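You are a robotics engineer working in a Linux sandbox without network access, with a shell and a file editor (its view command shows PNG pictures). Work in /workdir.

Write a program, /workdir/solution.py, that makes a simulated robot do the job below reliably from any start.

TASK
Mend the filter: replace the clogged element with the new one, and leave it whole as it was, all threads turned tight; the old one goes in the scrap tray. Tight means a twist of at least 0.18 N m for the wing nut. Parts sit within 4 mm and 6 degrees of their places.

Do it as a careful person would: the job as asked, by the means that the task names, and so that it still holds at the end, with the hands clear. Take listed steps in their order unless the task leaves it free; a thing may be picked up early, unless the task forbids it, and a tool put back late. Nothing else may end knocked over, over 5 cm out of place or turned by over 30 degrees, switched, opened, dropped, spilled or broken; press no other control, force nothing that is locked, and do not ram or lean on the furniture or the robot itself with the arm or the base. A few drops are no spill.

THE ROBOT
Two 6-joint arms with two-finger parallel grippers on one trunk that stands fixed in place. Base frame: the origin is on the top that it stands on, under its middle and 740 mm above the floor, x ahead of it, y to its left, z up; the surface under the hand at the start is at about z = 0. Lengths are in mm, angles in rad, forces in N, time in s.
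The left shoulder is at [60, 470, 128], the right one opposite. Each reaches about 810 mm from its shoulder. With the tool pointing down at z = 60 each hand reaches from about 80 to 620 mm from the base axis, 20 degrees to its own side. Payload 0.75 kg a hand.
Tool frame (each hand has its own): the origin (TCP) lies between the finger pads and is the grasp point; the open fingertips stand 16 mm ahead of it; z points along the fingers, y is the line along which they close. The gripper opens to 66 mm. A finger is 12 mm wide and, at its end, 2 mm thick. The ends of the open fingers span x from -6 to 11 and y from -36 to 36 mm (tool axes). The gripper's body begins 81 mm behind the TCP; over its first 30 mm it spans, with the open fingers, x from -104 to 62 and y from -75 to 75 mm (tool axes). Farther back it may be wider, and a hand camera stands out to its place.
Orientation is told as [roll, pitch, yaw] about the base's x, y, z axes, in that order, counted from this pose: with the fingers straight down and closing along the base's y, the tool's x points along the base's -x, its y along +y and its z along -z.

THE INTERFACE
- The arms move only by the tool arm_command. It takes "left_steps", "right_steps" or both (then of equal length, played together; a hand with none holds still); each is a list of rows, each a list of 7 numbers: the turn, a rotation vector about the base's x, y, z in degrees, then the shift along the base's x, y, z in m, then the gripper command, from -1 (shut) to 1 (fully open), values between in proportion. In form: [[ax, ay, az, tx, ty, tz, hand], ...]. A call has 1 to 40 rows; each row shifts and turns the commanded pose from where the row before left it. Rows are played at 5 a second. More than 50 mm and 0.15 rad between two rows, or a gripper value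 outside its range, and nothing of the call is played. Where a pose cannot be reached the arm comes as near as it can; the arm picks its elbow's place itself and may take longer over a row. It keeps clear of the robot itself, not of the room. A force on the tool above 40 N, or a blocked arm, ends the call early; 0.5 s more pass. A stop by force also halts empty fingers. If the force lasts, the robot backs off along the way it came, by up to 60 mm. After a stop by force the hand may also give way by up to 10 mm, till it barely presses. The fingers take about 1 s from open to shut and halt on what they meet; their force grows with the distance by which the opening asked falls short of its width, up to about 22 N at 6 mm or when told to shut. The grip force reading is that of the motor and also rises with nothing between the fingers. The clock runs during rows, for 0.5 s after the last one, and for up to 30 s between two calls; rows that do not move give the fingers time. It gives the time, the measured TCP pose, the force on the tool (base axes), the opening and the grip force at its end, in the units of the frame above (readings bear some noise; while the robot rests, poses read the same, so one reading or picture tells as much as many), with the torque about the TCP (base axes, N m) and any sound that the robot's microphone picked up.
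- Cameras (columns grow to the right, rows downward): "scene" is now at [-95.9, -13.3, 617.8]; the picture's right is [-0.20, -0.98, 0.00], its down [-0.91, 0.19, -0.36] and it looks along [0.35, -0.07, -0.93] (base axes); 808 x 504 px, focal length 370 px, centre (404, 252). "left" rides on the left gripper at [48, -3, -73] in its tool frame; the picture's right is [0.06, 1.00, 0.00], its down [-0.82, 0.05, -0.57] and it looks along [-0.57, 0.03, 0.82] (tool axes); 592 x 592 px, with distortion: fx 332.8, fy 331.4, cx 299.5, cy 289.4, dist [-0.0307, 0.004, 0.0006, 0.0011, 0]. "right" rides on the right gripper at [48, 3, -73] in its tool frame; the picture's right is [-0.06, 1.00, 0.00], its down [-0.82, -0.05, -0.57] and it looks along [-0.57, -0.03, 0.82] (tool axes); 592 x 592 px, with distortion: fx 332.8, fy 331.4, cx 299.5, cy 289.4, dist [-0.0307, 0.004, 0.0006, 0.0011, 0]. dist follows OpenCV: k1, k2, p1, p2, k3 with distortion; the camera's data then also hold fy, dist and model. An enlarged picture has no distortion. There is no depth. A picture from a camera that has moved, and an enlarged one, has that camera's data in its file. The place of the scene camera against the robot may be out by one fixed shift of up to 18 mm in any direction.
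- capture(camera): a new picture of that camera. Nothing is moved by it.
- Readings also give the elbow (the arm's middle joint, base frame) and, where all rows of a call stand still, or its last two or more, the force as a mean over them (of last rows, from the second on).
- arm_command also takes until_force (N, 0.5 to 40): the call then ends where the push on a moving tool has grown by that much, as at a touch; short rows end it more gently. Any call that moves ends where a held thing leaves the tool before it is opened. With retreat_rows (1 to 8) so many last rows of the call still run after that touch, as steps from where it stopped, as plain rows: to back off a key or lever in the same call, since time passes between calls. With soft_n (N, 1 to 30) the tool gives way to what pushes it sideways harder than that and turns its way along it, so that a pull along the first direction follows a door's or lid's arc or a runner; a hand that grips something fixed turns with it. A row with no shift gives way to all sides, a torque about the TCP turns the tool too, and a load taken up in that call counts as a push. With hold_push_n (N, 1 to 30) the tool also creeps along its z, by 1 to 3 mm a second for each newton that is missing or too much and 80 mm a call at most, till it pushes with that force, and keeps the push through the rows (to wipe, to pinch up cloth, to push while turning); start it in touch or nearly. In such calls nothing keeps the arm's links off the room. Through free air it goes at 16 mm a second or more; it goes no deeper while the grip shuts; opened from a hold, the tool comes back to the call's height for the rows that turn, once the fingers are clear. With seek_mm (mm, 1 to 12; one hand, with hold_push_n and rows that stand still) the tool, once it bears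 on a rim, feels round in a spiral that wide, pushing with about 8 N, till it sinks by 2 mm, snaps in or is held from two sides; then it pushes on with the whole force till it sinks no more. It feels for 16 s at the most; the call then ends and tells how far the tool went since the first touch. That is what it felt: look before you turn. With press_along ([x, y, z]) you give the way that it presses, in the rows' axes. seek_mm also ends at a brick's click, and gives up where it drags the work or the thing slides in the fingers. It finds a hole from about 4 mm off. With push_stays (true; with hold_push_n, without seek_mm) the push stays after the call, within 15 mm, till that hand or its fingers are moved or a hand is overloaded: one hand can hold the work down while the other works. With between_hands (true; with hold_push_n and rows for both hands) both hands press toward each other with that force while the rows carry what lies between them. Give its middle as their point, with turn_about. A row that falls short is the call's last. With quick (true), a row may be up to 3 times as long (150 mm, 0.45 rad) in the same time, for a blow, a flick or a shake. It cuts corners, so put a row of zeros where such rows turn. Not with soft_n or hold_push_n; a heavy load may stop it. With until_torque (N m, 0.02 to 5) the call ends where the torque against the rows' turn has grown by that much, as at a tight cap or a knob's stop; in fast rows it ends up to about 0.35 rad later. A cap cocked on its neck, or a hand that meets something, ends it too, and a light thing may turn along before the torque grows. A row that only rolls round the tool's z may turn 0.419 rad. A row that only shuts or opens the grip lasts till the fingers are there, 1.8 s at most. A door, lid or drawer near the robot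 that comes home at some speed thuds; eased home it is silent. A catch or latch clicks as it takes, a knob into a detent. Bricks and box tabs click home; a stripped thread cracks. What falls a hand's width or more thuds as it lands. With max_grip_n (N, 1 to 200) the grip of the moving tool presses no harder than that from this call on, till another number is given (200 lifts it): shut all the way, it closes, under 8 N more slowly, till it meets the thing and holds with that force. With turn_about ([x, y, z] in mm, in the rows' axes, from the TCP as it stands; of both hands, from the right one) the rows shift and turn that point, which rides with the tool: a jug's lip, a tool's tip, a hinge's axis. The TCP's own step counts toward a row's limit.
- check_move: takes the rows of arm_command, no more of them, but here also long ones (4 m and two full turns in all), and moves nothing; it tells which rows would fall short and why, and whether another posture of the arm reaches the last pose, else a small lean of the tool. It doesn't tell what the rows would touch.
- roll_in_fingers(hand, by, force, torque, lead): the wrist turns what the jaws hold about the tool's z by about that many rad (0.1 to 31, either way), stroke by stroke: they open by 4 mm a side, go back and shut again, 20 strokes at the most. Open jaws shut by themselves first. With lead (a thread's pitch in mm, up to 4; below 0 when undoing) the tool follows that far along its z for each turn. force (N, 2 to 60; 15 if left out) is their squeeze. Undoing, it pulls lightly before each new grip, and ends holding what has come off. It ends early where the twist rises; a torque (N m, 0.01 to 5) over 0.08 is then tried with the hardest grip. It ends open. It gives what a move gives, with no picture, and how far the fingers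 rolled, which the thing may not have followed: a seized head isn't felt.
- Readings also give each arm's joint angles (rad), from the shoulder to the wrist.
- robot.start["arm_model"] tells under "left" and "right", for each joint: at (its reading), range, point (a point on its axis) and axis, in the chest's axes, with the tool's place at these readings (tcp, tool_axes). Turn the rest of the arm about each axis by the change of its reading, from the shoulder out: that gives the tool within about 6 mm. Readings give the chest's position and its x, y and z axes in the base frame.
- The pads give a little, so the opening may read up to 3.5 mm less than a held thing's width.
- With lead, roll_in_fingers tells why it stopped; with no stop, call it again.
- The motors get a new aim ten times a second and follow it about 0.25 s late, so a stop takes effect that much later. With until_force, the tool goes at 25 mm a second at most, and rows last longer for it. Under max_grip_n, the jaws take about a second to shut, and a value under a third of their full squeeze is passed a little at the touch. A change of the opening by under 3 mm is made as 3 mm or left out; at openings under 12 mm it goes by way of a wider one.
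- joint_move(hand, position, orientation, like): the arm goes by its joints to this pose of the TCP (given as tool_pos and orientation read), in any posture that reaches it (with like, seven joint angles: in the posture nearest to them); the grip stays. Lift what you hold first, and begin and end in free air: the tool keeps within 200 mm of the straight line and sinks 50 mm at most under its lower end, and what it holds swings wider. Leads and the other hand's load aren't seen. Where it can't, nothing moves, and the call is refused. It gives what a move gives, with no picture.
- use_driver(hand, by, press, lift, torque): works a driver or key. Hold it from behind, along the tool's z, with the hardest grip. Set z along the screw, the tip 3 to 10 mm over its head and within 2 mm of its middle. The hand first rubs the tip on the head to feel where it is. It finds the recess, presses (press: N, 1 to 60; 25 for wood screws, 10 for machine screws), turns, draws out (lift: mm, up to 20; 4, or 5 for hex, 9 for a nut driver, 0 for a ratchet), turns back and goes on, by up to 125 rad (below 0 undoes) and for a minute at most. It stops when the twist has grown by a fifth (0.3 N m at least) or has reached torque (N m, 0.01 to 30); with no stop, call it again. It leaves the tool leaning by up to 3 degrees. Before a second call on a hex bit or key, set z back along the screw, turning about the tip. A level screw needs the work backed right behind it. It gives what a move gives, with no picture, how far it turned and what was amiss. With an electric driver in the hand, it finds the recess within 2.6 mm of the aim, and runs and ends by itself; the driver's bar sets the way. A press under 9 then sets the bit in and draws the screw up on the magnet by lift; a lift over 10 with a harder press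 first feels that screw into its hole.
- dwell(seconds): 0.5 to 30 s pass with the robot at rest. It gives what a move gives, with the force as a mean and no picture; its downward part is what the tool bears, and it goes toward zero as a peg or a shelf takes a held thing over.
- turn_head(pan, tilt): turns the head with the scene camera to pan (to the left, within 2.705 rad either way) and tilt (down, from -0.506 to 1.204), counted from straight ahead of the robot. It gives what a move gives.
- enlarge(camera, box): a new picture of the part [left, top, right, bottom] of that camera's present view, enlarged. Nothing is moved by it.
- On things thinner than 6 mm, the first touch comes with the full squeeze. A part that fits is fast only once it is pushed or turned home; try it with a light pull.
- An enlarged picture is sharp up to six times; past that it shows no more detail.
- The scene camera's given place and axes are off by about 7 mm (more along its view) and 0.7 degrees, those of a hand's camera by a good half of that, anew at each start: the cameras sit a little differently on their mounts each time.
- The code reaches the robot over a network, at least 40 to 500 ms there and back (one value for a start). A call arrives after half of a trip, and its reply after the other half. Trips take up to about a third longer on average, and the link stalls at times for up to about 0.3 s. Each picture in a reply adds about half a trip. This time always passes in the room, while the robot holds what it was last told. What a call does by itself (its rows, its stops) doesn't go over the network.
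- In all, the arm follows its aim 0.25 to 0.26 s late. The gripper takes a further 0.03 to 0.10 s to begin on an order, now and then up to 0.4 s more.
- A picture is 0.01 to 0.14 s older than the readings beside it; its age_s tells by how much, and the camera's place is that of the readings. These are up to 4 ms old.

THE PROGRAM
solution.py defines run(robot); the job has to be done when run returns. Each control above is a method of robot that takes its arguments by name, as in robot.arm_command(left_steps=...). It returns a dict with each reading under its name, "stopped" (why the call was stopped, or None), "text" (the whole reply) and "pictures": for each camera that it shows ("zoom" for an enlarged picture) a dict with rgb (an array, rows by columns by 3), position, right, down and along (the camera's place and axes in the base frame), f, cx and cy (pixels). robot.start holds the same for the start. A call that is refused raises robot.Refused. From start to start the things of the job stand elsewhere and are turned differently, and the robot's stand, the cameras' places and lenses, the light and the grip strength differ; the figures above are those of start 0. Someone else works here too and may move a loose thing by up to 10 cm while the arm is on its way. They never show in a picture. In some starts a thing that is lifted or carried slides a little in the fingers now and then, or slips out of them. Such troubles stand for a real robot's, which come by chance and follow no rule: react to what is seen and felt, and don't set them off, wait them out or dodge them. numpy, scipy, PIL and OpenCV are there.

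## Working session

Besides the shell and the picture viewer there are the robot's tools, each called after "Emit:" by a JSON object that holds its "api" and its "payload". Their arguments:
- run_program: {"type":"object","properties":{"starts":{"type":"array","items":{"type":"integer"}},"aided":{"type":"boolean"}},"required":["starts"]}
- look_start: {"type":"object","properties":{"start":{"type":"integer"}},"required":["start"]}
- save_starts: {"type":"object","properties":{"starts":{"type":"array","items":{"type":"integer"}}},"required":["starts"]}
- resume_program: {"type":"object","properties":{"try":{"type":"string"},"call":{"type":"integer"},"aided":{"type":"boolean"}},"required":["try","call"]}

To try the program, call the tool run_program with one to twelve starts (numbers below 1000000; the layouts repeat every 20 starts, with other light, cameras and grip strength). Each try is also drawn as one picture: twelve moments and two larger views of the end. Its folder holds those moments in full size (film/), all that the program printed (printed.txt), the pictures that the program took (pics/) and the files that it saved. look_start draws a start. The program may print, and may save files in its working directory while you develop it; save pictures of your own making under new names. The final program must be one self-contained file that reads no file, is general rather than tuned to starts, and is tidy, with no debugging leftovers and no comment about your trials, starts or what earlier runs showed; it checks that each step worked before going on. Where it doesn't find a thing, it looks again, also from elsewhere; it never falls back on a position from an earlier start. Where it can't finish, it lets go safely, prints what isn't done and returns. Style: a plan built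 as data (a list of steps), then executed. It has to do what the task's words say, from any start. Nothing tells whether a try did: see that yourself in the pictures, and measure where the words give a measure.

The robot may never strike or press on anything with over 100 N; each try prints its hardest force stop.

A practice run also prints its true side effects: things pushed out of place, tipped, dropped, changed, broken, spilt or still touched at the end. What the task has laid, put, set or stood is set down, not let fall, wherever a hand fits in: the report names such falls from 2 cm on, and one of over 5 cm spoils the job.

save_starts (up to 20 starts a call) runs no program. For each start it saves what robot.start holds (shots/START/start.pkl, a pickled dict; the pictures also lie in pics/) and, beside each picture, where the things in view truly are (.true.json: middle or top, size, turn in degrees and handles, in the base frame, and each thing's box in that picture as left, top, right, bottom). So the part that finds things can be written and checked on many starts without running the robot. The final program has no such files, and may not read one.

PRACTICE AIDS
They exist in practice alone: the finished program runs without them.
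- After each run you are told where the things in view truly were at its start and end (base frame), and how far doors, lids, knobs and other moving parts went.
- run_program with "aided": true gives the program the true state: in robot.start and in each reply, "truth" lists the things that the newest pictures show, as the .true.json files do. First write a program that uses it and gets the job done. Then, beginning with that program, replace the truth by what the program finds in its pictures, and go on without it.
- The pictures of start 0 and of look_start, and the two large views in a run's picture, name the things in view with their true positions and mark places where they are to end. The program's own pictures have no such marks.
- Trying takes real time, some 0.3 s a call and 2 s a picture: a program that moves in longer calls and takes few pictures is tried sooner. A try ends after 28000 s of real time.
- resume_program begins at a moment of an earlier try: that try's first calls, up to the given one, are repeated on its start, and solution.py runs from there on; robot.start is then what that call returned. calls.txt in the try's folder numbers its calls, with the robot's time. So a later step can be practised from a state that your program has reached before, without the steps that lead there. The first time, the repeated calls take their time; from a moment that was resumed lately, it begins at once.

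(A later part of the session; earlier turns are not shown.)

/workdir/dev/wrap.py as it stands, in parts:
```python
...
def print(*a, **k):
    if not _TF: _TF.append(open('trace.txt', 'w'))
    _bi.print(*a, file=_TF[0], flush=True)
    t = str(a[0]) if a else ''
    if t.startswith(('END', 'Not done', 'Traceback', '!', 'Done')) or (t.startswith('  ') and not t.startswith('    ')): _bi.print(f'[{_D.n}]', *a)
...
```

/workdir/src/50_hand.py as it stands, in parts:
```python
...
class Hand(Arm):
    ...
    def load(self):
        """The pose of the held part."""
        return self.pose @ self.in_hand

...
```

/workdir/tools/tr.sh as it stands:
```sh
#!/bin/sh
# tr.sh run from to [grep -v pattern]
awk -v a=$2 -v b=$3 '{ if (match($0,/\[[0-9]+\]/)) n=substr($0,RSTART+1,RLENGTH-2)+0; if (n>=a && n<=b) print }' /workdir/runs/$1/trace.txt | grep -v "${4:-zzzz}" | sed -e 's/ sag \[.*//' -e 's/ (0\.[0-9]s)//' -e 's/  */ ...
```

```bash
cd /workdir && sh tools/tr.sh 017_start12 322 344; echo ======; sh tools/tr.sh 017_start10 124 145; echo =====; sh tools/tr.sh 017_start2 120 133
```

```text
 [322] 471s pin share 0.80 moved [-0.9 -2.9 -2.3] at [193.6 -22.8 -2.2] tilt [-0.3 -2.7] yaw 0 
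 [322] 471s sight cover share 0.59 moved [-0. 0.4 0.4] at [194.1 -22.6 76.4] tilt [ 0.1 -0.3] yaw -3 TRUE[322] [199.0, 1.0] z[76.0, 144.0] yaw-90.0 tilt0
put the wing nut on
=== STEP 8 at call 322, t=470.6
 route wing nut [ 201.8 -179.7 0. ] [194.2 -23.2 144. ] ('right', 7)
 [323] 476s cross miss [-5. 3.4 5.9] l at [205.4 421.3 354. ] yaw -0 J6 0.33 o 65.9 F [ 0. -2.1 -2.6] M [0.01, -0.08, 0.1] off [ 0.5 -14.3 -1.9]
 [324] 480s cross miss [-1.4 1.7 -0.2] r at [ 200.5 -178. 78.8] yaw 90 J6 -0.49 o 65.9 F [1.5 0.3 2.4] M [-0.06, 0.04, -0.05] off [ -5.4 -27.8 0.6]
 [325] 480s sight wing nut share 0.87 moved [0.5 0. 2.2] at [ 202.1 -179.3 2.2] tilt [ 1. -1.7] yaw -0 TRUE[325] [207.0, -155.0] z[0.0, 24.0] yaw88.0 tilt0
 [326] 481s settle miss [-0.6 -0.1 0.7] r at [ 202. -180.1 50.7] yaw 90 J6 -0.50 o 65.9 F [-0.9 1.6 2.9] M [-0.09, -0.03, -0.06] off [ -5.4 -27.8 -1.5]
 [327] 481s sight wing nut share 0.65 moved [-1.2 0.1 -0.6] at [ 201. -179.3 -0.5] tilt [ 1.5 -2.8] yaw -0 TRUE[327] [207.0, -155.0] z[0.0, 24.0] yaw88.0 tilt0
 [328] 483s settle miss [ 0.7 0. -0.4] r at [ 202.4 -180.4 18.9] yaw 90 J6 -0.50 o 65.9 F [0.7 1.2 2.8] M [-0.09, 0.01, -0.02] off [ -5.4 -27.8 -1. ]
 [329] 483s sight wing nut share 0.56 moved [-0.8 1. -1.4] at [ 200.6 -179.2 -1.4] tilt [ 1.4 -1.3] yaw -0 TRUE[329] [207.0, -155.0] z[0.0, 24.0] yaw88.0 tilt0
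 [331] 485s settle miss [-0.7 0.1 -0.3] r at [ 200.6 -179.6 19.1] yaw 90 J6 -0.51 o 65.9 F [-2.2 -3.9 0. ] M [0.12, -0.01, -0.03] off [ -5.4 -27.8 0.5]
 [332] 487s opening r at [ 202.1 -179. 19.1] yaw 90 J6 -0.51 o 16.8 F [-2.1 -2.7 0.3] M [0.07, 0.02, -0.09] off [ -5.4 -27.8 0.5]
 [334] 488s see_load wing nut share 0.53 moved [-1.3 0.2 0.8] at [ 1.1 0.5 19.7] tilt [-3.7 -1.5] yaw -89 TRUE[334] [209.0, -154.0] z[32.0, 56.0] yaw88.0 tilt1
 [335] STOP row 5 (right hand): the held thing left the tool; the commanded pose is now the measured one | [] [207.9, -137.5, 165.4] [-0.5, -0.1, 0.2] [-0.02, 0.03, -0.02]
 the wing nut has slipped out of the fingers
 [336] 493s opening r at [ 202.5 -165.2 165.9] yaw 89 J6 -0.45 o 65.9 F [0.5 0. 1.2] M [-0.07, 0.03, 0.02] off [ -5.4 -27.8 0.5]
 [339] 499s cross miss [-1. -0.6 1. ] r at [ 203.5 -461. 351.5] yaw -0 J6 0.23 o 65.9 F [-2.2 1.1 -5.3] M [0.05, -0.1, -0.07] off [ -5.4 -27.8 0.5]
 [341] 499s search_scene share 0.20 moved [ 7.3 -2. 1.7] at [ 34.1 -152.4 1.7] tilt [0.1 0.1] yaw 166 
 [344] 500s search_scene share 0.69 moved [ 2.9 -6.2 1.9] at [207.9 48.1 1.9] tilt [ 0. -0.] yaw 20 
 route wing nut [207.9 48.1 0. ] [194.2 -23.2 144. ] None
 route wing nut [207.9 48.1 0. ] [207.9 48.1 0. ] None
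 the wing nut is out of reach
 route wing nut [207.9 48.1 0. ] [194.2 -23.2 144. ] None
 route wing nut [207.9 48.1 0. ] [207.9 48.1 0. ] None
 the wing nut is out of reach
 route wing nut [207.9 48.1 0. ] [194.2 -23.2 144. ] None
 route wing nut [207.9 48.1 0. ] [207.9 48.1 0. ] None
 the wing nut is out of reach
 route wing nut [207.9 48.1 0. ] [194.2 -23.2 144. ] None
 route wing nut [207.9 48.1 0. ] [207.9 48.1 0. ] None
 the wing nut is out of reach
Not done: put the wing nut on; tighten the wing nut; take the hands clear
=== STEP 10 at call 344, t=500.4
END calls 344 sim 500.4 real 470 cpu 17
======
 [127] 190s settle miss [0.2 1.5 3.3] r at [251.7 -49.9 149.7] yaw 60 J6 0.14 o 66.1 F [ 2.1 4.8 -0.7] M [-0.04, -0.05, 0.06] off [-0.8 0.5 -2.1]
 [128] 190s pin share 0.94 moved [-0.2 0.4 -0.1] at [251.2 -50.9 -0.1] tilt [ 0.1 -0.1] yaw -0 
 [128] 190s sight cover share 0.50 moved [-0.3 0.6 -0. ] at [251.3 -51. 76.3] tilt [-0.2 0.4] yaw 1 TRUE[128] [250.0, -50.0] z[76.0, 144.0] yaw-90.0 tilt0
 [131] 194s settle miss [-0.1 -0.6 -1.2] r at [251.5 -52. 145.1] yaw 60 J6 0.13 o 66.1 F [ 1.1 2.2 -1.8] M [0.05, -0.07, -0.05] off [-0.8 0.2 -2. ]
 [132] 195s opening r at [251. -51. 146.4] yaw 60 J6 0.13 o 32.5 F [ 1.6 4. -0.6] M [0.05, -0.06, -0.07] off [-0.8 0.2 -2. ]
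 [133] STOP row 5 (right hand): the held thing left the tool; the commanded pose is now the measured one | [] [252.7, -51.2, 181.4] [0.6, 2.1, 1.4] [-0.08, -0.01, -0.04]
 the cover has slipped out of the fingers
 [134] 199s opening r at [251.3 -52. 179.2] yaw 60 J6 0.13 o 65.8 F [-0.6 -1.9 -0.3] M [-0.05, -0.03, -0.01] off [-0.8 0.2 -2. ]
 [137] 205s cross miss [-4.5 -0.7 5.4] r at [ 204.7 -432.9 353.4] yaw -0 J6 0.30 o 65.8 F [-0.7 1.7 -4.5] M [0.01, -0.05, -0.09] off [-0.8 0.2 -2. ]
 [139] 205s search_filter cover share 0.75 moved [ 0.3 -0.3 -0.2] at [251.7 -51.4 -0.2] tilt [ 0.2 -0.2] yaw -0 TRUE[139] [251.0, -50.0] z[76.0, 144.0] yaw-90.0 tilt0
 [139] 205s search_filter cover share 0.70 moved [ 0.8 -0.5 0.6] at [252.6 -52.2 76.6] tilt [-0.4 0.5] yaw -4 TRUE[139] [251.0, -50.0] z[76.0, 144.0] yaw-90.0 tilt0
 route cover [251.5 -51.4 76.6] [251.5 -51.4 76.6] ('right', 0)
 [140] 210s cross miss [ 0.7 -0.5 -1.8] r at [252.3 -51.9 211.2] yaw 60 J6 0.12 o 65.8 F [-4.1 -7.6 -4.1] M [0.07, 0.01, -0.05] off [-0.8 0.2 -2. ]
 [141] 210s pin share 0.97 moved [-0. -0.6 1. ] at [251.5 -52.5 1. ] tilt [-0. 0.4] yaw -1 
 [141] 210s sight cover share 0.69 moved [ 0.3 -0.2 -0.3] at [252. -51.6 76.3] tilt [-0.2 0.1] yaw -0 TRUE[141] [251.0, -50.0] z[76.0, 144.0] yaw-90.0 tilt0
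 [142] 212s settle miss [ 1. -0.7 -2.4] r at [252.5 -52.1 167.8] yaw 60 J6 0.13 o 65.8 F [-0.2 -0.6 0.8] M [0.09, 0.03, 0.11] off [-0.8 -0.2 -3. ]
 [143] 212s pin share 0.95 moved [ 0. -0.1 -0.7] at [251.8 -51. -0.7] tilt [-0.2 -0.4] yaw 0 
 [143] 212s sight cover share 0.55 moved [0.6 0.3 0.2] at [252.2 -51.3 76.5] tilt [-0.2 0.4] yaw -0 TRUE[143] [251.0, -50.0] z[76.0, 144.0] yaw-90.0 tilt0
 [144] 213s settle miss [-0.4 -0.6 0.5] r at [251.1 -52. 146.9] yaw 60 J6 0.14 o 65.8 F [4.2 7.7 0.7] M [-0.05, 0.09, 0.08] off [-0.5 0.5 -2.3]
 [145] 213s pin share 0.94 moved [ 0.2 0.5 -0.2] at [251.5 -50.8 -0.2] tilt [ 0.2 -0.1] yaw -0 
 [145] 213s sight cover share 0.58 moved [0.3 0.3 0.1] at [252.1 -51.2 76.6] tilt [-0.4 0.2] yaw 0 TRUE[145] [251.0, -50.0] z[76.0, 144.0] yaw-90.0 tilt0
=====
 [121] 168s see_load wing nut share 0.55 moved [-0.1 -0.4 -0.4] at [ 0.6 -0.3 16.9] tilt [-0.6 -0.2] yaw -90 TRUE[121] [250.0, 100.0] z[172.0, 196.0] yaw-95.0 tilt0
 route wing nut [140. 180. 0.] [244.7 67.7 144. ] ('left', 0)
 [122] 172s cross miss [-1.2 1.6 -0.8] l at [138.8 181.6 97.7] yaw -45 J6 0.51 o 16.6 F [ 1.2 -0.6 3.2] M [0.06, 0.05, -0.04] load [138.4 181.9 80.4] [-0.2 0.5] off [ -6.8 -31.8 -1.7]
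 [123] 172s see_load wing nut share 0.56 moved [-0.4 -0.2 -0.1] at [ 0.1 -0.2 17.3] tilt [0.7 0.1] yaw -90 TRUE[123] [142.0, 215.0] z[80.0, 105.0] yaw-43.0 tilt2
 [124] 174s settle miss [-0.5 -0.2 -0.5] l at [139.9 179.7 30.7] yaw -45 J6 0.52 o 16.6 F [-0.9 -1.2 2. ] M [0.07, 0.07, 0.0] load [139.5 179.8 13.5] [ 0.2 -0.1] off [ -6.8 -31.8 -1.7]
 [125] STOP row 8 (left hand): UF | [] [147.4, 210.8, 18.2] [-1.0, 0.1, 0.0] [-0.02, -0.03, 0.01]
 [126] STOP row 2 (left hand): UF | [] [147.3, 210.4, 18.1] [-2.1, 2.6, 1.0] [-0.08, -0.08, 0.04]
 [126] 178s lower True l at [140.5 178.6 16.4] yaw -45 J6 0.52 o 16.6 F [-2.1 2.6 1. ] M [-0.08, -0.08, 0.04] load [140. 178.6 -0.8] [0.4 0.1] off [ -6.8 -31.8 -1.7]
 [127] 179s opening l at [141.5 177.9 16. ] yaw -45 J6 0.51 o 66.0 F [-0.8 0.7 1. ] M [-0.06, -0.03, 0.02] load [141. 177.9 -1.2] [0.3 0.4] off [ -6.8 -31.8 -1.7]
 [130] 182s sight wing nut share 0.50 moved [ 0.5 0.5 -1.1] at [140.9 178.9 -1.1] tilt [-1.6 1.1] yaw 45 TRUE[130] [145.0, 213.0] z[0.0, 24.0] yaw-43.0 tilt0
 the wing nut is not where it was
 [131] 186s cross miss [-1.3 0.5 1.7] l at [201.8 401.2 350. ] yaw 0 J6 0.27 o 66.0 F [-1.5 -1.3 -3.9] M [0.04, 0.01, 0.14] off [ -6.8 -31.8 -1.7]
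 [133] 186s search_scene share 0.93 moved [ 3.3 -8.7 0.5] at [270.1 137.6 0.5] tilt [-0. 0.] yaw 18 
 route wing nut [270.1 137.6 0. ] [270.1 137.6 0. ] None
 the wing nut is out of reach
 route wing nut [270.1 137.6 0. ] [270.1 137.6 0. ] None
 the wing nut is out of reach
 route wing nut [270.1 137.6 0. ] [270.1 137.6 0. ] None
 the wing nut is out of reach
 route wing nut [270.1 137.6 0. ] [270.1 137.6 0. ] None
 the wing nut is out of reach
Not done: unscrew the wing nut; take the cover off; take the spring off; put the clogged element in the scrap tray; fit the new element; put the spring back; put the cover back; put the wing nut on; tighten the
=== STEP 10 at call 133, t=185.8
END calls 133 sim 185.8 real 158 cpu 8
```

```bash
cd /workdir && cat > tools/lg.py <<'EOF'
import pickle,sys
run,a,b=sys.argv[1],int(sys.argv[2]),int(sys.argv[3])
for r in pickle.load(open(f'/workdir/runs/{run}/log.pkl','rb')):
    if a<=r['n']<=b:
        k=r['args']; h='left' if 'left_steps' in k or k.get('hand')=='left' or k.get('camera')=='left' else 'right'
        rows=k.get(h+'_steps'); s=''
        if rows: s=f"{len(rows)} rows sum {[round(sum(x[i] for x in rows)*(1000 if i>2 else 1),1) for i in range(6)]} g{rows[-1][6]:.1f}"
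        o={x:y for x,y in k.items() if 'steps' not in x and x not in('box','like')}
        T=[f"{t['name']} {t['centre']} z{t['foot_top_z']} y{t['yaw']} t{t['tilt']}" for t in r.get('truth') or [] if len(sys.argv)>4 and sys.argv[4] in t['name'] and 'centre' in t]
        ex=[l for l in r.get('text','').split('\n') if 'heard' in l]
        print(r['n'],r.get('t'),r['name'],h[0],s,o,'|',r.get(h+'_tool_pos'),'F',r.get(h+'_contact_force'),'M',r.get(h+'_moment'),'o',r.get(h+'_opening'),(r.get('stopped') or '')[:70],ex or '',T or '')
EOF
python3 tools/lg.py 017_start9 103 108 nut; python3 tools/lg.py 017_start19 99 104 nut; python3 tools/lg.py 017_start2 117 122 nut; for s in 9 19 2 0 5; do echo $s; grep "sight wing nut" runs/017_start$s/trace.txt | head -24 | sed -e 's/.* at \[\([^]]*\)\].*TRUE\[[0-9]*\] \[[^]]*\] /\1 /' -e 's/ tilt.*//' | awk '{printf "%s %s%s %s | ", $3,$4,$5,$6}'; echo; done
```

```text
103 None enlarge r  {'camera': 'right'} | None F None M None o None   ['wing nut [250.0, 0.0, 163.0] z[152.0, 175.0] y-95.0 t0']
104 149.1 arm_command r 2 rows sum [0.0, 0.0, 0.0, 0.0, 0.0, 0.0] g-1.0 {} | [249.0, -3.6, 172.2] F [5.8, 10.1, 2.0] M [-0.04, 0.1, 0.05] o 16.8   ['wing nut [250.0, 0.0, 163.0] z[152.0, 175.0] y-95.0 t0']
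105 150.5 arm_command r 4 rows sum [-0.6, 0.2, -0.1, 1.2, 2.6, 9.7] g-1.0 {} | [248.9, -4.0, 176.3] F [-3.7, -11.4, -16.5] M [0.16, 0.01, 0.03] o 16.8   ['wing nut [250.0, 0.0, 163.0] z[152.0, 175.0] y-95.0 t0']
106 None enlarge r  {'camera': 'right'} | None F None M None o None   ['wing nut [250.0, 0.0, 163.0] z[152.0, 175.0] y-95.0 t0']
107 152.7 arm_command r 12 rows sum [-1.7, 1.2, -24.5, -85.2, -125.6, -97.4] g-1.0 {} | [231.2, -24.2, 204.0] F [-1.0, -1.4, -0.4] M [-0.02, -0.04, -0.05] o 0.0 stopped in row 3 (right hand): the held thing left the tool; the comma  ['wing nut [250.0, 0.0, 163.0] z[152.0, 175.0] y-95.0 t0']
108 154.5 arm_command r 2 rows sum [0.0, 0.0, 0.0, 0.0, 0.0, 0.0] g1.0 {} | [231.2, -24.1, 204.1] F [-0.9, -0.6, 0.1] M [-0.05, -0.05, -0.01] o 66.0   ['wing nut [250.0, 0.0, 163.0] z[152.0, 175.0] y-95.0 t0']
99 None enlarge r  {'camera': 'right'} | None F None M None o None   ['wing nut [200.0, 0.0, 163.0] z[152.0, 175.0] y-95.0 t0']
100 145.6 arm_command r 2 rows sum [0.0, 0.0, 0.0, 0.0, 0.0, 0.0] g-1.0 {} | [192.6, 5.7, 171.0] F [3.2, 8.6, 0.4] M [-0.08, 0.03, 0.07] o 16.8   ['wing nut [200.0, 0.0, 163.0] z[152.0, 175.0] y-95.0 t0']
101 147.0 arm_command r 4 rows sum [-0.7, 0.2, 0.0, 0.8, 3.1, 11.8] g-1.0 {} | [192.6, 6.0, 171.0] F [-0.8, -8.2, -21.5] M [0.31, 0.0, 0.07] o 16.8   ['wing nut [200.0, 0.0, 163.0] z[152.0, 175.0] y-95.0 t0']
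102 None enlarge r  {'camera': 'right'} | None F None M None o None   ['wing nut [200.0, 0.0, 163.0] z[152.0, 175.0] y-95.0 t0']
103 150.4 arm_command r 12 rows sum [-0.8, -0.5, 4.8, 7.4, -153.7, -96.9] g-1.0 {} | [195.9, -145.4, 101.1] F [-0.4, 0.4, 2.0] M [-0.11, 0.01, -0.08] o 4.0   ['wing nut [202.0, -130.0, 80.0] z[65.0, 95.0] y-89.0 t8']
104 152.1 arm_command r 2 rows sum [0.0, 0.0, 0.0, 0.0, 0.0, 0.0] g1.0 {} | [196.6, -145.8, 100.2] F [0.7, 0.7, 1.1] M [-0.04, 0.09, -0.04] o 66.0   ['wing nut [189.0, -192.0, 8.0] z[-5.0, 21.0] y85.0 t119']
117 None enlarge l  {'camera': 'left'} | None F None M None o None   ['wing nut [250.0, 100.0, 163.0] z[152.0, 175.0] y-95.0 t0']
118 165.0 arm_command l 2 rows sum [2.4, 1.1, 0.0, -1.4, 1.9, -18.3] g1.0 {} | [252.0, 98.9, 171.2] F [0.9, -0.2, 1.1] M [0.03, 0.06, -0.06] o 66.0   ['wing nut [250.0, 100.0, 163.0] z[152.0, 175.0] y-95.0 t0']
119 166.6 arm_command l 2 rows sum [0.0, 0.0, 0.0, 0.0, 0.0, 0.0] g-1.0 {} | [252.0, 98.8, 169.8] F [1.3, -2.1, 5.1] M [0.01, 0.17, -0.03] o 16.6   ['wing nut [250.0, 100.0, 163.0] z[152.0, 175.0] y-95.0 t0']
120 168.0 arm_command l 4 rows sum [-1.8, -0.9, -0.7, 0.7, -1.3, 33.6] g-1.0 {} | [251.8, 99.0, 190.2] F [0.4, -0.9, -3.4] M [-0.05, -0.06, 0.08] o 16.6   ['wing nut [250.0, 100.0, 184.0] z[172.0, 196.0] y-95.0 t0']
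121 None enlarge l  {'camera': 'left'} | None F None M None o None   ['wing nut [250.0, 100.0, 184.0] z[172.0, 196.0] y-95.0 t0']
122 172.4 arm_command l 14 rows sum [-2.1, 1.1, 50.9, -104.7, 114.3, -105.5] g-1.0 {} | [145.6, 213.4, 99.4] F [1.2, -0.6, 3.2] M [0.06, 0.05, -0.04] o 16.6   ['wing nut [142.0, 215.0, 93.0] z[80.0, 105.0] y-43.0 t2']
9
143.4 z[144.0,168.0] yaw-90.0 | 144.6 z[144.0,168.0] yaw-90.0 | 144.1 z[144.0,168.0] yaw-90.0 | 143.3 z[144.0,168.0] yaw-90.0 | 145.2 z[144.0,168.0] yaw-90.0 | 145.3 z[145.0,168.0] yaw89.0 | 145.3 z[145.0,169.0] yaw-91.0 | 145.9 z[146.0,169.0] yaw88.0 | 146.7 z[147.0,170.0] yaw-92.0 | 147.3 z[147.0,171.0] yaw87.0 | 148.2 z[148.0,171.0] yaw-93.0 | 148.8 z[148.0,172.0] yaw86.0 | 149.6 z[149.0,173.0] yaw-95.0 | 150.2 z[150.0,173.0] yaw85.0 | 150.3 z[150.0,174.0] yaw-95.0 | 150.6 z[151.0,174.0] yaw85.0 | 152.1 z[152.0,175.0] yaw-95.0 | 152.3 z[152.0,175.0] yaw-95.0 | 151.8 z[152.0,175.0] yaw-95.0 | 
19
142.8 z[144.0,168.0] yaw-90.0 | 143.2 z[144.0,168.0] yaw-90.0 | 143. z[144.0,168.0] yaw-90.0 | 142.7 z[144.0,168.0] yaw-90.0 | 144.5 z[144.0,168.0] yaw-90.0 | 145. z[145.0,168.0] yaw89.0 | 144.9 z[145.0,169.0] yaw-91.0 | 145.8 z[146.0,169.0] yaw89.0 | 145.7 z[147.0,170.0] yaw-91.0 | 146.5 z[147.0,171.0] yaw89.0 | 146.5 z[148.0,171.0] yaw-92.0 | 148. z[148.0,172.0] yaw87.0 | 148.4 z[149.0,173.0] yaw-94.0 | 148.8 z[150.0,173.0] yaw86.0 | 148.9 z[150.0,174.0] yaw-95.0 | 149.3 z[151.0,174.0] yaw85.0 | 151. z[152.0,175.0] yaw-95.0 | 151. z[152.0,175.0] yaw-95.0 | 150.1 z[152.0,175.0] yaw-95.0 | 
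2
144.5 z[144.0,168.0] yaw-90.0 | 144.1 z[144.0,168.0] yaw-90.0 | 143.7 z[144.0,168.0] yaw-90.0 | 143.4 z[144.0,168.0] yaw-90.0 | 144.1 z[145.0,168.0] yaw90.0 | 144.3 z[145.0,169.0] yaw-90.0 | 145.1 z[146.0,169.0] yaw90.0 | 145.3 z[147.0,170.0] yaw-90.0 | 146.6 z[147.0,171.0] yaw89.0 | 147.1 z[148.0,171.0] yaw-91.0 | 147.5 z[148.0,172.0] yaw88.0 | 148.2 z[149.0,173.0] yaw-92.0 | 148.8 z[150.0,173.0] yaw87.0 | 149.4 z[150.0,174.0] yaw-93.0 | 150. z[151.0,174.0] yaw86.0 | 150.3 z[152.0,175.0] yaw-94.0 | 150.6 z[152.0,175.0] yaw86.0 | 150.8 z[152.0,175.0] yaw-95.0 | 151.3 z[152.0,175.0] yaw-95.0 | 150.8 z[152.0,175.0] yaw-95.0 | -1.1 z[0.0,24.0] yaw-43.0 | 
0
143.4 z[144.0,168.0] yaw-90.0 | 144.6 z[144.0,168.0] yaw-90.0 | 144. z[144.0,168.0] yaw-90.0 | 142.6 z[144.0,168.0] yaw-90.0 | 143.3 z[144.0,168.0] yaw-90.0 | 143.8 z[145.0,168.0] yaw85.0 | 144.1 z[145.0,169.0] yaw-98.0 | 144.7 z[145.0,169.0] yaw-98.0 | 146. z[146.0,169.0] yaw68.0 | 146.2 z[146.0,170.0] yaw-113.0 | 145.9 z[147.0,171.0] yaw65.0 | 146.6 z[148.0,171.0] yaw-116.0 | 149. z[148.0,172.0] yaw63.0 | 149.8 z[149.0,172.0] yaw-119.0 | 149.9 z[150.0,173.0] yaw60.0 | 151. z[150.0,174.0] yaw-121.0 | 151.2 z[150.0,174.0] yaw-125.0 | 151.1 z[150.0,174.0] yaw-125.0 | 151.1 z[150.0,174.0] yaw-125.0 | 151.3 z[150.0,174.0] yaw-125.0 | 151.7 z[151.0,174.0] yaw54.0 | 152.5 z[151.0,175.0] yaw-126.0 | 152.8 z[152.0,175.0] yaw54.0 | 152.4 z[152.0,175.0] yaw-126.0 | 
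5
143. z[144.0,168.0] yaw-90.0 | 143. z[144.0,168.0] yaw-90.0 | 143.7 z[144.0,168.0] yaw-90.0 | 143.7 z[144.0,168.0] yaw-90.0 | 144.3 z[145.0,168.0] yaw90.0 | 145. z[145.0,169.0] yaw-90.0 | 146. z[146.0,169.0] yaw89.0 | 145.8 z[147.0,170.0] yaw-91.0 | 146.7 z[147.0,171.0] yaw89.0 | 147.3 z[148.0,171.0] yaw-91.0 | 148.2 z[148.0,172.0] yaw89.0 | 149. z[149.0,173.0] yaw-92.0 | 149.4 z[150.0,173.0] yaw88.0 | 150. z[150.0,174.0] yaw-92.0 | 150.4 z[151.0,174.0] yaw88.0 | 151.1 z[152.0,175.0] yaw-93.0 | 151.3 z[152.0,175.0] yaw88.0 | 152. z[152.0,175.0] yaw-92.0 | 151.4 z[152.0,175.0] yaw88.0 | 151.1 z[152.0,175.0] yaw-92.0 | 151.4 z[152.0,175.0] yaw-92.0 | 151.6 z[152.0,175.0] yaw-92.0 | 1.7 z[0.0,24.0] yaw-107.0 | 2.1 z[0.0,24.0] yaw-107.0 | 
```

```bash
cd /workdir && sh tools/tr.sh 017_start4 196 262 | cut -c1-230; python3 tools/lg.py 017_start12 335 344 nut | cut -c1-400 | tail -5;  python3 tools/lg.py 017_start19 105 111 nut | tail -3
```

```text
 [196] 364s settle miss [ 0.5 0.8 -0.4] l at [245.2 262.8 83.4] yaw -45 J6 -0.02 o 55.2 F [-0.9 -1. 2.1] M [0.07, -0.01, 0.03] load [245. 262.4 17.6] [-0.1 0. ] off [-0.4 0.2 -4.8]
 [197] STOP row 10 (left hand): UF | [] [245.8, 260.8, 72.1] [-0.1, -0.4, -0.6] [-0.09, -0.11, -0.01]
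 [198] STOP row 3 (left hand): UF | [] [246.5, 259.3, 71.5] [0.6, -1.5, -0.3] [0.0, -0.17, -0.03]
 [198] 369s lower True l at [246.1 259.5 66.7] yaw -45 J6 -0.02 o 55.2 F [ 0.6 -1.5 -0.3] M [0.0, -0.17, -0.03] load [245.9 258.5 0.9] [-0.1 0.6] off [-0.4 0.2 -4.8]
 [199] 370s opening l at [245.1 260.5 67. ] yaw -45 J6 -0.02 o 66.0 F [-1.9 2.2 -0.7] M [-0.06, -0.05, -0.03] load [244.8 259.8 1.2] [0. 0.3] off [-0.4 0.2 -4.8]
 [202] 374s sight clogged element share 0.70 moved [-0.8 1.1 -1.3] at [245.6 259.7 2.7] tilt [-0.7 -0.3] yaw -2 TRUE[202] [251.0, 267.0] z[4.0, 70.0] yaw-76.0 tilt0
fit the new element
=== STEP 5 at call 202, t=373.8
 route new element [100. -54.3 0. ] [242.3 -6.3 40. ] ('left', 0)
 [203] 379s cross miss [-3.1 1.3 -5.8] l at [ 96.9 -53. 115.2] yaw -105 J6 -0.35 o 66.0 F [ 0.8 8.5 -0.3] M [-0.09, -0.04, 0.05] off [-0.4 0.2 -3.5]
 [204] 379s sight new element share 0.04 moved [ 7.1 29. 2.4] at [107.1 -25.2 2.4] tilt [ 0.1 -0.2] yaw 2 TRUE[204] [128.0, 14.0] z[0.0, 66.0] yaw96.0 tilt0
 the new element is not where it was
 [205] 386s cross miss [-1.4 -0.4 2.8] l at [208.3 432.3 349.3] yaw 0 J6 0.22 o 66.0 F [-1.3 -1.6 -3.2] M [0.06, -0.02, 0.06] off [-0.4 0.2 -3.5]
 [207] 386s search_scene share 0.95 moved [-2.2 -0.2 0. ] at [123.7 7.7 0. ] tilt [-1.1 -0.1] yaw -1 
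 route new element [123.7 7.7 0. ] [242.3 -6.3 40. ] ('left', 0)
 [208] 393s cross miss [ 0.2 -0.2 -3. ] l at [123.9 7.5 118. ] yaw -90 J6 -0.16 o 66.0 F [ 0.6 -0.6 2.7] M [0.06, 0.02, 0.05] off [-0.4 0.2 -3.5]
 [209] 393s sight new element share 0.94 moved [-5.4 -0.2 1.8] at [118.5 7.1 1.8] tilt [-0.2 0.7] yaw -0 TRUE[209] [128.0, 14.0] z[0.0, 66.0] yaw96.0 tilt0
 [210] 395s settle miss [ 0.4 -0. -1.3] l at [118.6 7.9 90.7] yaw -90 J6 -0.16 o 66.0 F [ 1.6 -0.7 2.6] M [0.05, -0.04, -0.07] off [-0.4 0.2 -5.3]
 [211] 395s sight new element share 0.89 moved [ 0.1 -0.7 -0.6] at [118.5 7. -0.6] tilt [-0.4 0.5] yaw -3 TRUE[211] [128.0, 14.0] z[0.0, 66.0] yaw96.0 tilt0
 [212] 398s settle miss [0.6 0.2 0.1] l at [118.6 7.7 62.1] yaw -90 J6 -0.16 o 66.0 F [ 0.3 -2.1 2.1] M [0.07, -0.01, 0.06] off [-0.4 0.2 -4.7]
 [213] 398s sight new element share 0.77 moved [ 0.6 -0.3 -0.6] at [118.9 6.9 -0.6] tilt [-0.5 0.4] yaw -3 TRUE[213] [128.0, 14.0] z[0.0, 66.0] yaw96.0 tilt0
 [213] 398s settle miss [0.2 0.2 0.7] l at [118.6 7.7 62.7] yaw -90 J6 -0.16 o 66.0 F [ 0.3 -2.1 2.1] M [0.07, -0.01, 0.06] off [-0.4 0.2 -4.1]
 [214] 401s opening l at [118.1 7.6 61.6] yaw -90 J6 -0.16 o 54.7 F [ 0.4 -1. 3.4] M [-0.03, 0.03, 0.07] off [-0.4 0.2 -4.1]
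 [216] 403s see_load new element share 0.73 moved [-0.3 -0.1 0. ] at [-0.7 0.2 61.6] tilt [ 0.5 -0.5] yaw 93 TRUE[216] [128.0, 14.0] z[29.0, 95.0] yaw96.0 tilt0
 [217] 407s cross miss [ 2. 1.1 -2.6] l at [244.3 -5.2 237.4] yaw -75 J6 -0.10 o 54.3 F [-3.9 11.5 -5.5] M [-0.04, -0.03, -0.03] load [244.9 -6. 175.8] [-0.8 0.4] off [-0.4 0.2 -4.1]
 [218] 407s pin share 0.90 moved [1.4 1. 3.5] at [243.8 -5. 3.5] tilt [-0.1 -0.2] yaw -2 
 [218] 407s see_load new element share 0.76 moved [-0.8 -0. 0.1] at [-0.8 0.3 61.7] tilt [-0.3 -0.6] yaw 92 TRUE[218] [252.0, -1.0] z[175.0, 242.0] yaw110.0 tilt1
 [222] 413s settle miss [ 0.2 -0.9 -2.8] l at [242.5 -6.1 222.9] yaw -73 J6 -0.10 o 54.3 F [-1.6 -0.1 -3.2] M [-0.04, -0.03, 0.02] load [242.3 -7.1 161.2] [ 0.1 -0.1] off [-1.5 -0.3 -7.6]
 [223] 413s pin share 0.90 moved [-0.2 -0.4 -0.2] at [241.9 -6.8 -0.2] tilt [0.1 0.1] yaw 0 
 [223] 413s see_load new element share 0.79 moved [-0.8 -0.1 0.1] at [-0.8 0.3 61.7] tilt [-0.3 -0.6] yaw 93 TRUE[223] [251.0, -1.0] z[164.0, 231.0] yaw110.0 tilt1
 [224] 415s settle miss [-0.1 -0.2 0.2] l at [242.2 -5.3 225.9] yaw -73 J6 -0.10 o 54.3 F [ 1.2 -4.4 -1.4] M [0.03, 0.0, 0.03] load [242.2 -6.5 164.2] [ 0. -0.] off [-1.5 -0.1 -7.4]
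 [225] 415s pin share 0.90 moved [-0.2 -0. -0.2] at [242.1 -6.4 -0.2] tilt [0. 0.1] yaw 0 
 [225] 415s see_load new element share 0.77 moved [-0.8 -0. 0.1] at [-0.8 0.3 61.7] tilt [-0.3 -0.6] yaw 93 TRUE[225] [251.0, -1.0] z[167.0, 234.0] yaw110.0 tilt0
 [226] STOP row 2 (left hand): UF | [] [243.3, -4.7, 231.5] [-2.7, 8.1, -4.9] [-0.04, -0.08, 0.03]
 [227] STOP row 5 (left hand): UF | [] [243.3, -4.3, 234.9] [-3.6, 8.8, -5.5] [-0.07, -0.05, 0.03]
 [227] 420s lower True l at [241.9 -4.6 227.7] yaw -73 J6 -0.10 o 54.3 F [-3.6 8.8 -5.5] M [-0.07, -0.05, 0.03] load [241.9 -5.6 166. ] [-0. -0.1] off [-1.4 -0.3 -7.2]
 [228] STOP None | [] [242.9, -4.6, 149.5] [2.2, -7.0, 0.4] [0.08, 0.05, 0.04]
 [229] 436s lower True l at [242.4 -5.7 102.1] yaw -73 J6 -0.13 o 54.3 F [-0.3 -1.4 2.1] M [0.09, 0.04, 0.06] load [242.9 -7.7 40.5] [-0.5 0.8] off [-1.4 -0.3 -7.2]
 [230] 438s opening l at [242.5 -5.7 100. ] yaw -73 J6 -0.13 o 66.0 F [ 0.8 -1.9 1.5] M [0.02, 0.04, -0.01] load [243.1 -7.8 38.4] [-0.5 0.9] off [-1.4 -0.3 -7.2]
 [233] 441s pin share 0.89 moved [ 0.1 -2. -1.3] at [242.7 -9.2 -1.3] tilt [-0.3 0.8] yaw 1 
 [233] 441s sight new element share 0.65 moved [ 1.5 -0.8 -0.2] at [244.1 -7.7 39.8] tilt [-0.6 0.9] yaw 2 TRUE[233] [251.0, 0.0] z[40.0, 106.0] yaw107.0 tilt0
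put the spring back
=== STEP 6 at call 233, t=441.1
 route spring [ 240.8 -280. 0. ] [242.3 -6.3 106. ] ('right', 0)
 [234] 447s cross miss [-6.9 0.2 6.9] l at [202.1 433.3 351. ] yaw -0 J6 0.21 o 66.0 F [-0.7 -1.5 -3.7] M [0.06, -0.05, 0.06] off [-1.1 0.6 -5.9]
 [235] 451s cross miss [-0.8 1. -0.7] r at [ 240. -279. 70.3] yaw 60 J6 -0.14 o 66.0 F [0.7 0.7 3.5] M [-0.01, 0.04, 0.07] off [-15.5 -3.7 -1.7]
 [236] 451s sight spring share 0.92 moved [0.4 0.1 0.4] at [ 241.3 -279.7 0.4] tilt [-0.4 -1. ] yaw 2 TRUE[236] [250.0, -273.0] z[0.0, 16.0] yaw-107.0 tilt0
 [237] 454s settle miss [ 0.8 0.5 -0.7] r at [ 242. -279.5 41.3] yaw 60 J6 -0.12 o 66.0 F [0.4 0.2 2.4] M [-0.05, 0.05, 0.06] off [-15.5 -3.7 -2.1]
 [238] 454s sight spring share 0.83 moved [-0.8 0.6 0.3] at [ 240.8 -278.9 0.3] tilt [-2.7 -3.7] yaw 3 TRUE[238] [250.0, -273.0] z[0.0, 16.0] yaw-107.0 tilt0
 [239] 456s settle miss [ 0.6 -0.1 0.5] r at [ 240.6 -280.1 19. ] yaw 60 J6 -0.12 o 66.0 F [1. 0.3 2.4] M [-0.02, 0.07, 0.04] off [-15.5 -3.7 -2.4]
 [240] 456s sight spring share 0.79 moved [ 0.3 1.6 -1.4] at [ 240.5 -278.3 -1.4] tilt [-1.6 -0.6] yaw 4 TRUE[240] [250.0, -273.0] z[0.0, 16.0] yaw-107.0 tilt0
 [241] 458s settle miss [ 0.3 0.6 -0.2] r at [ 240.4 -277.9 18.3] yaw 60 J6 -0.10 o 66.0 F [-2.5 -3.6 1.9] M [-0.04, 0.05, 0.06] off [-15.5 -3.7 -1. ]
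 [242] 460s opening r at [ 240.6 -277.1 18.2] yaw 60 J6 -0.10 o 28.1 F [-2.6 -3.5 1. ] M [0.05, -0.06, 0.0] off [-15.5 -3.7 -1. ]
 [244] 462s see_load spring share 0.80 moved [-0.4 0.1 -0. ] at [ 1. 0.1 18.2] tilt [0.8 0.3] yaw -124 TRUE[244] [249.0, -270.0] z[33.0, 50.0] yaw-106.0 tilt1
 [245] 467s cross miss [-1.6 -3.8 2.8] r at [240.7 -10.1 199.3] yaw 75 J6 -0.11 o 28.1 F [-2.7 -9.7 -4.8] M [0.05, -0.07, -0.07] load [240.3 -11. 181.1] [-0.5 -0.9] off [-15.5 -3.7 -1. ]
 [246] 467s pin share 0.91 moved [-0.1 -0.3 2.8] at [242. -6.8 2.8] tilt [0.2 0.1] yaw -1 
 [246] 467s see_load spring share 0.73 moved [ 1.3 0.6 -1.6] at [ 1.2 0.5 16.4] tilt [11.1 0.8] yaw -123 TRUE[246] [248.0, -5.0] z[181.0, 197.0] yaw-87.0 tilt1
 [248] STOP row 15 (right hand): the force on the tool passed its limit at 53 N (the readings are from after the stop); the commanded pose is now the measured one | ['stops so far: 1, the hardest at 53 N'] [258
 the hand met something on its way
 route spring [ 180. -280. 0.] [242.3 -6.3 106. ] ('right', 0)
 [250] 479s cross miss [-0.1 -0.4 9.8] r at [ 179.9 -280.4 108.3] yaw 104 J6 -0.73 o 27.4 F [ 1.8 2.7 -0.6] M [-0.04, 0.01, 0.06] load [ 179.5 -281.5 91.9] [ 2.7 -11.6] off [-15.8 -3.7 -3.8]
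 [251] 479s see_load spring share 0.56 moved [ 0.3 -0.1 1.6] at [ 1.7 -0.1 19.8] tilt [0.3 0. ] yaw -124 TRUE[251] [186.0, -276.0] z[90.0, 114.0] yaw-49.0 tilt14
 [252] 482s settle miss [-1.2 -1.4 -1.1] r at [ 178.3 -279.6 32.8] yaw 103 J6 -0.66 o 27.4 F [ 1. -0.1 2.6] M [-0.04, 0.07, 0.03] load [ 178.6 -281.5 13. ] [0.5 0.5] off [-15.8 -3.7 -3.8]
 [253] STOP row 9 (right hand): UF | ['stops so far: 1, the hardest at 53 N'] [192.5, -277.8, 19.8] [0.4, -0.3, -1.1] [0.08, -0.04, -0.01]
 [254] STOP row 3 (right hand): UF | ['stops so far: 1, the hardest at 53 N'] [192.6, -278.7, 18.8] [0.7, -0.6, -0.5] [0.09, 0.01, 0.06]
 [255] STOP row 3 (right hand): UF | ['stops so far: 1, the hardest at 53 N'] [192.8, -278.7, 17.7] [0.9, -0.8, -1.1] [0.07, 0.04, 0.06]
 [256] STOP row 3 (right hand): UF | ['stops so far: 1, the hardest at 53 N'] [193.6, -277.6, 17.3] [0.3, -2.3, -0.8] [0.08, 0.02, 0.05]
 [256] 490s lower True r at [ 177.8 -281.3 13.5] yaw 103 J6 -0.64 o 27.4 F [ 0.3 -2.3 -0.8] M [0.08, 0.02, 0.05] load [ 178.2 -283.4 -6.3] [0.3 1. ] off [-15.8 -3.7 -3.8]
 [257] 491s opening r at [ 179.1 -280.2 13.8] yaw 103 J6 -0.64 o 66.0 F [ 1.1 1.6 -0.6] M [0.06, -0.04, 0.03] load [ 179.6 -282.2 -6. ] [0. 0.7] off [-15.8 -3.7 -3.8]
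 [260] 495s sight spring share 0.83 moved [ 1.9 -3.5 -2.2] at [ 179.9 -286.7 -2.2] tilt [ 1.1 -1.4] yaw -2 TRUE[260] [186.0, -280.0] z[0.0, 16.0] yaw-52.0 tilt0
 route spring [ 180.2 -287.1 0. ] [242.3 -6.3 106. ] ('right', 0)
 [261] 498s cross miss [-0.9 -1.6 -0.7] r at [ 179.3 -288.7 70.3] yaw 90 J6 -0.47 o 66.0 F [-1. 2.2 1.8] M [-0.05, 0.03, 0.09] off [-15.8 -3.7 -1.7]
 [262] 498s sight spring share 0.85 moved [-0.3 -0.1 0.1] at [ 179.7 -286.9 0.2] tilt [ 1.6 -1.5] yaw 2 TRUE[262] [186.0, -280.0] z[0.0, 16.0] yaw-52.0 tilt0
340 None capture r  {'camera': 'scene'} | None F None M None o None   ['wing nut [31.0, -130.0, 8.0] z[-5.0, 21.0] y27.0 t119']
341 None enlarge r  {'camera': 'scene'} | None F None M None o None   ['wing nut [31.0, -130.0, 8.0] z[-5.0, 21.0] y27.0 t119']
342 500.4 turn_head r  {'pan': -0.55, 'tilt': 1.1} | [209.1, -434.3, 351.5] F [-2.2, 1.7, -3.1] M [-0.06, -0.04, -0.07] o 65.9   ['wing nut [31.0, -130.0, 8.0] z[-5.0, 21.0] y27.0 t119']
343 None capture r  {'camera': 'scene'} | None F None M None o None   ['wing nut [31.0, -130.0, 8.0] z[-5.0, 21.0] y27.0 t119']
344 None enlarge r  {'camera': 'scene'} | None F None M None o None   ['wing nut [31.0, -130.0, 8.0] z[-5.0, 21.0] y27.0 t119']
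109 159.6 turn_head r  {'pan': -0.55, 'tilt': 1.1} | [208.3, -429.7, 351.3] F [-1.0, 1.4, -3.4] M [0.01, -0.07, -0.07] o 66.0   ['wing nut [189.0, -192.0, 8.0] z[-5.0, 21.0] y85.0 t119']
110 None capture r  {'camera': 'scene'} | None F None M None o None   ['wing nut [189.0, -192.0, 8.0] z[-5.0, 21.0] y85.0 t119']
111 None enlarge r  {'camera': 'scene'} | None F None M None o None   ['wing nut [189.0, -192.0, 8.0] z[-5.0, 21.0] y85.0 t119']
```

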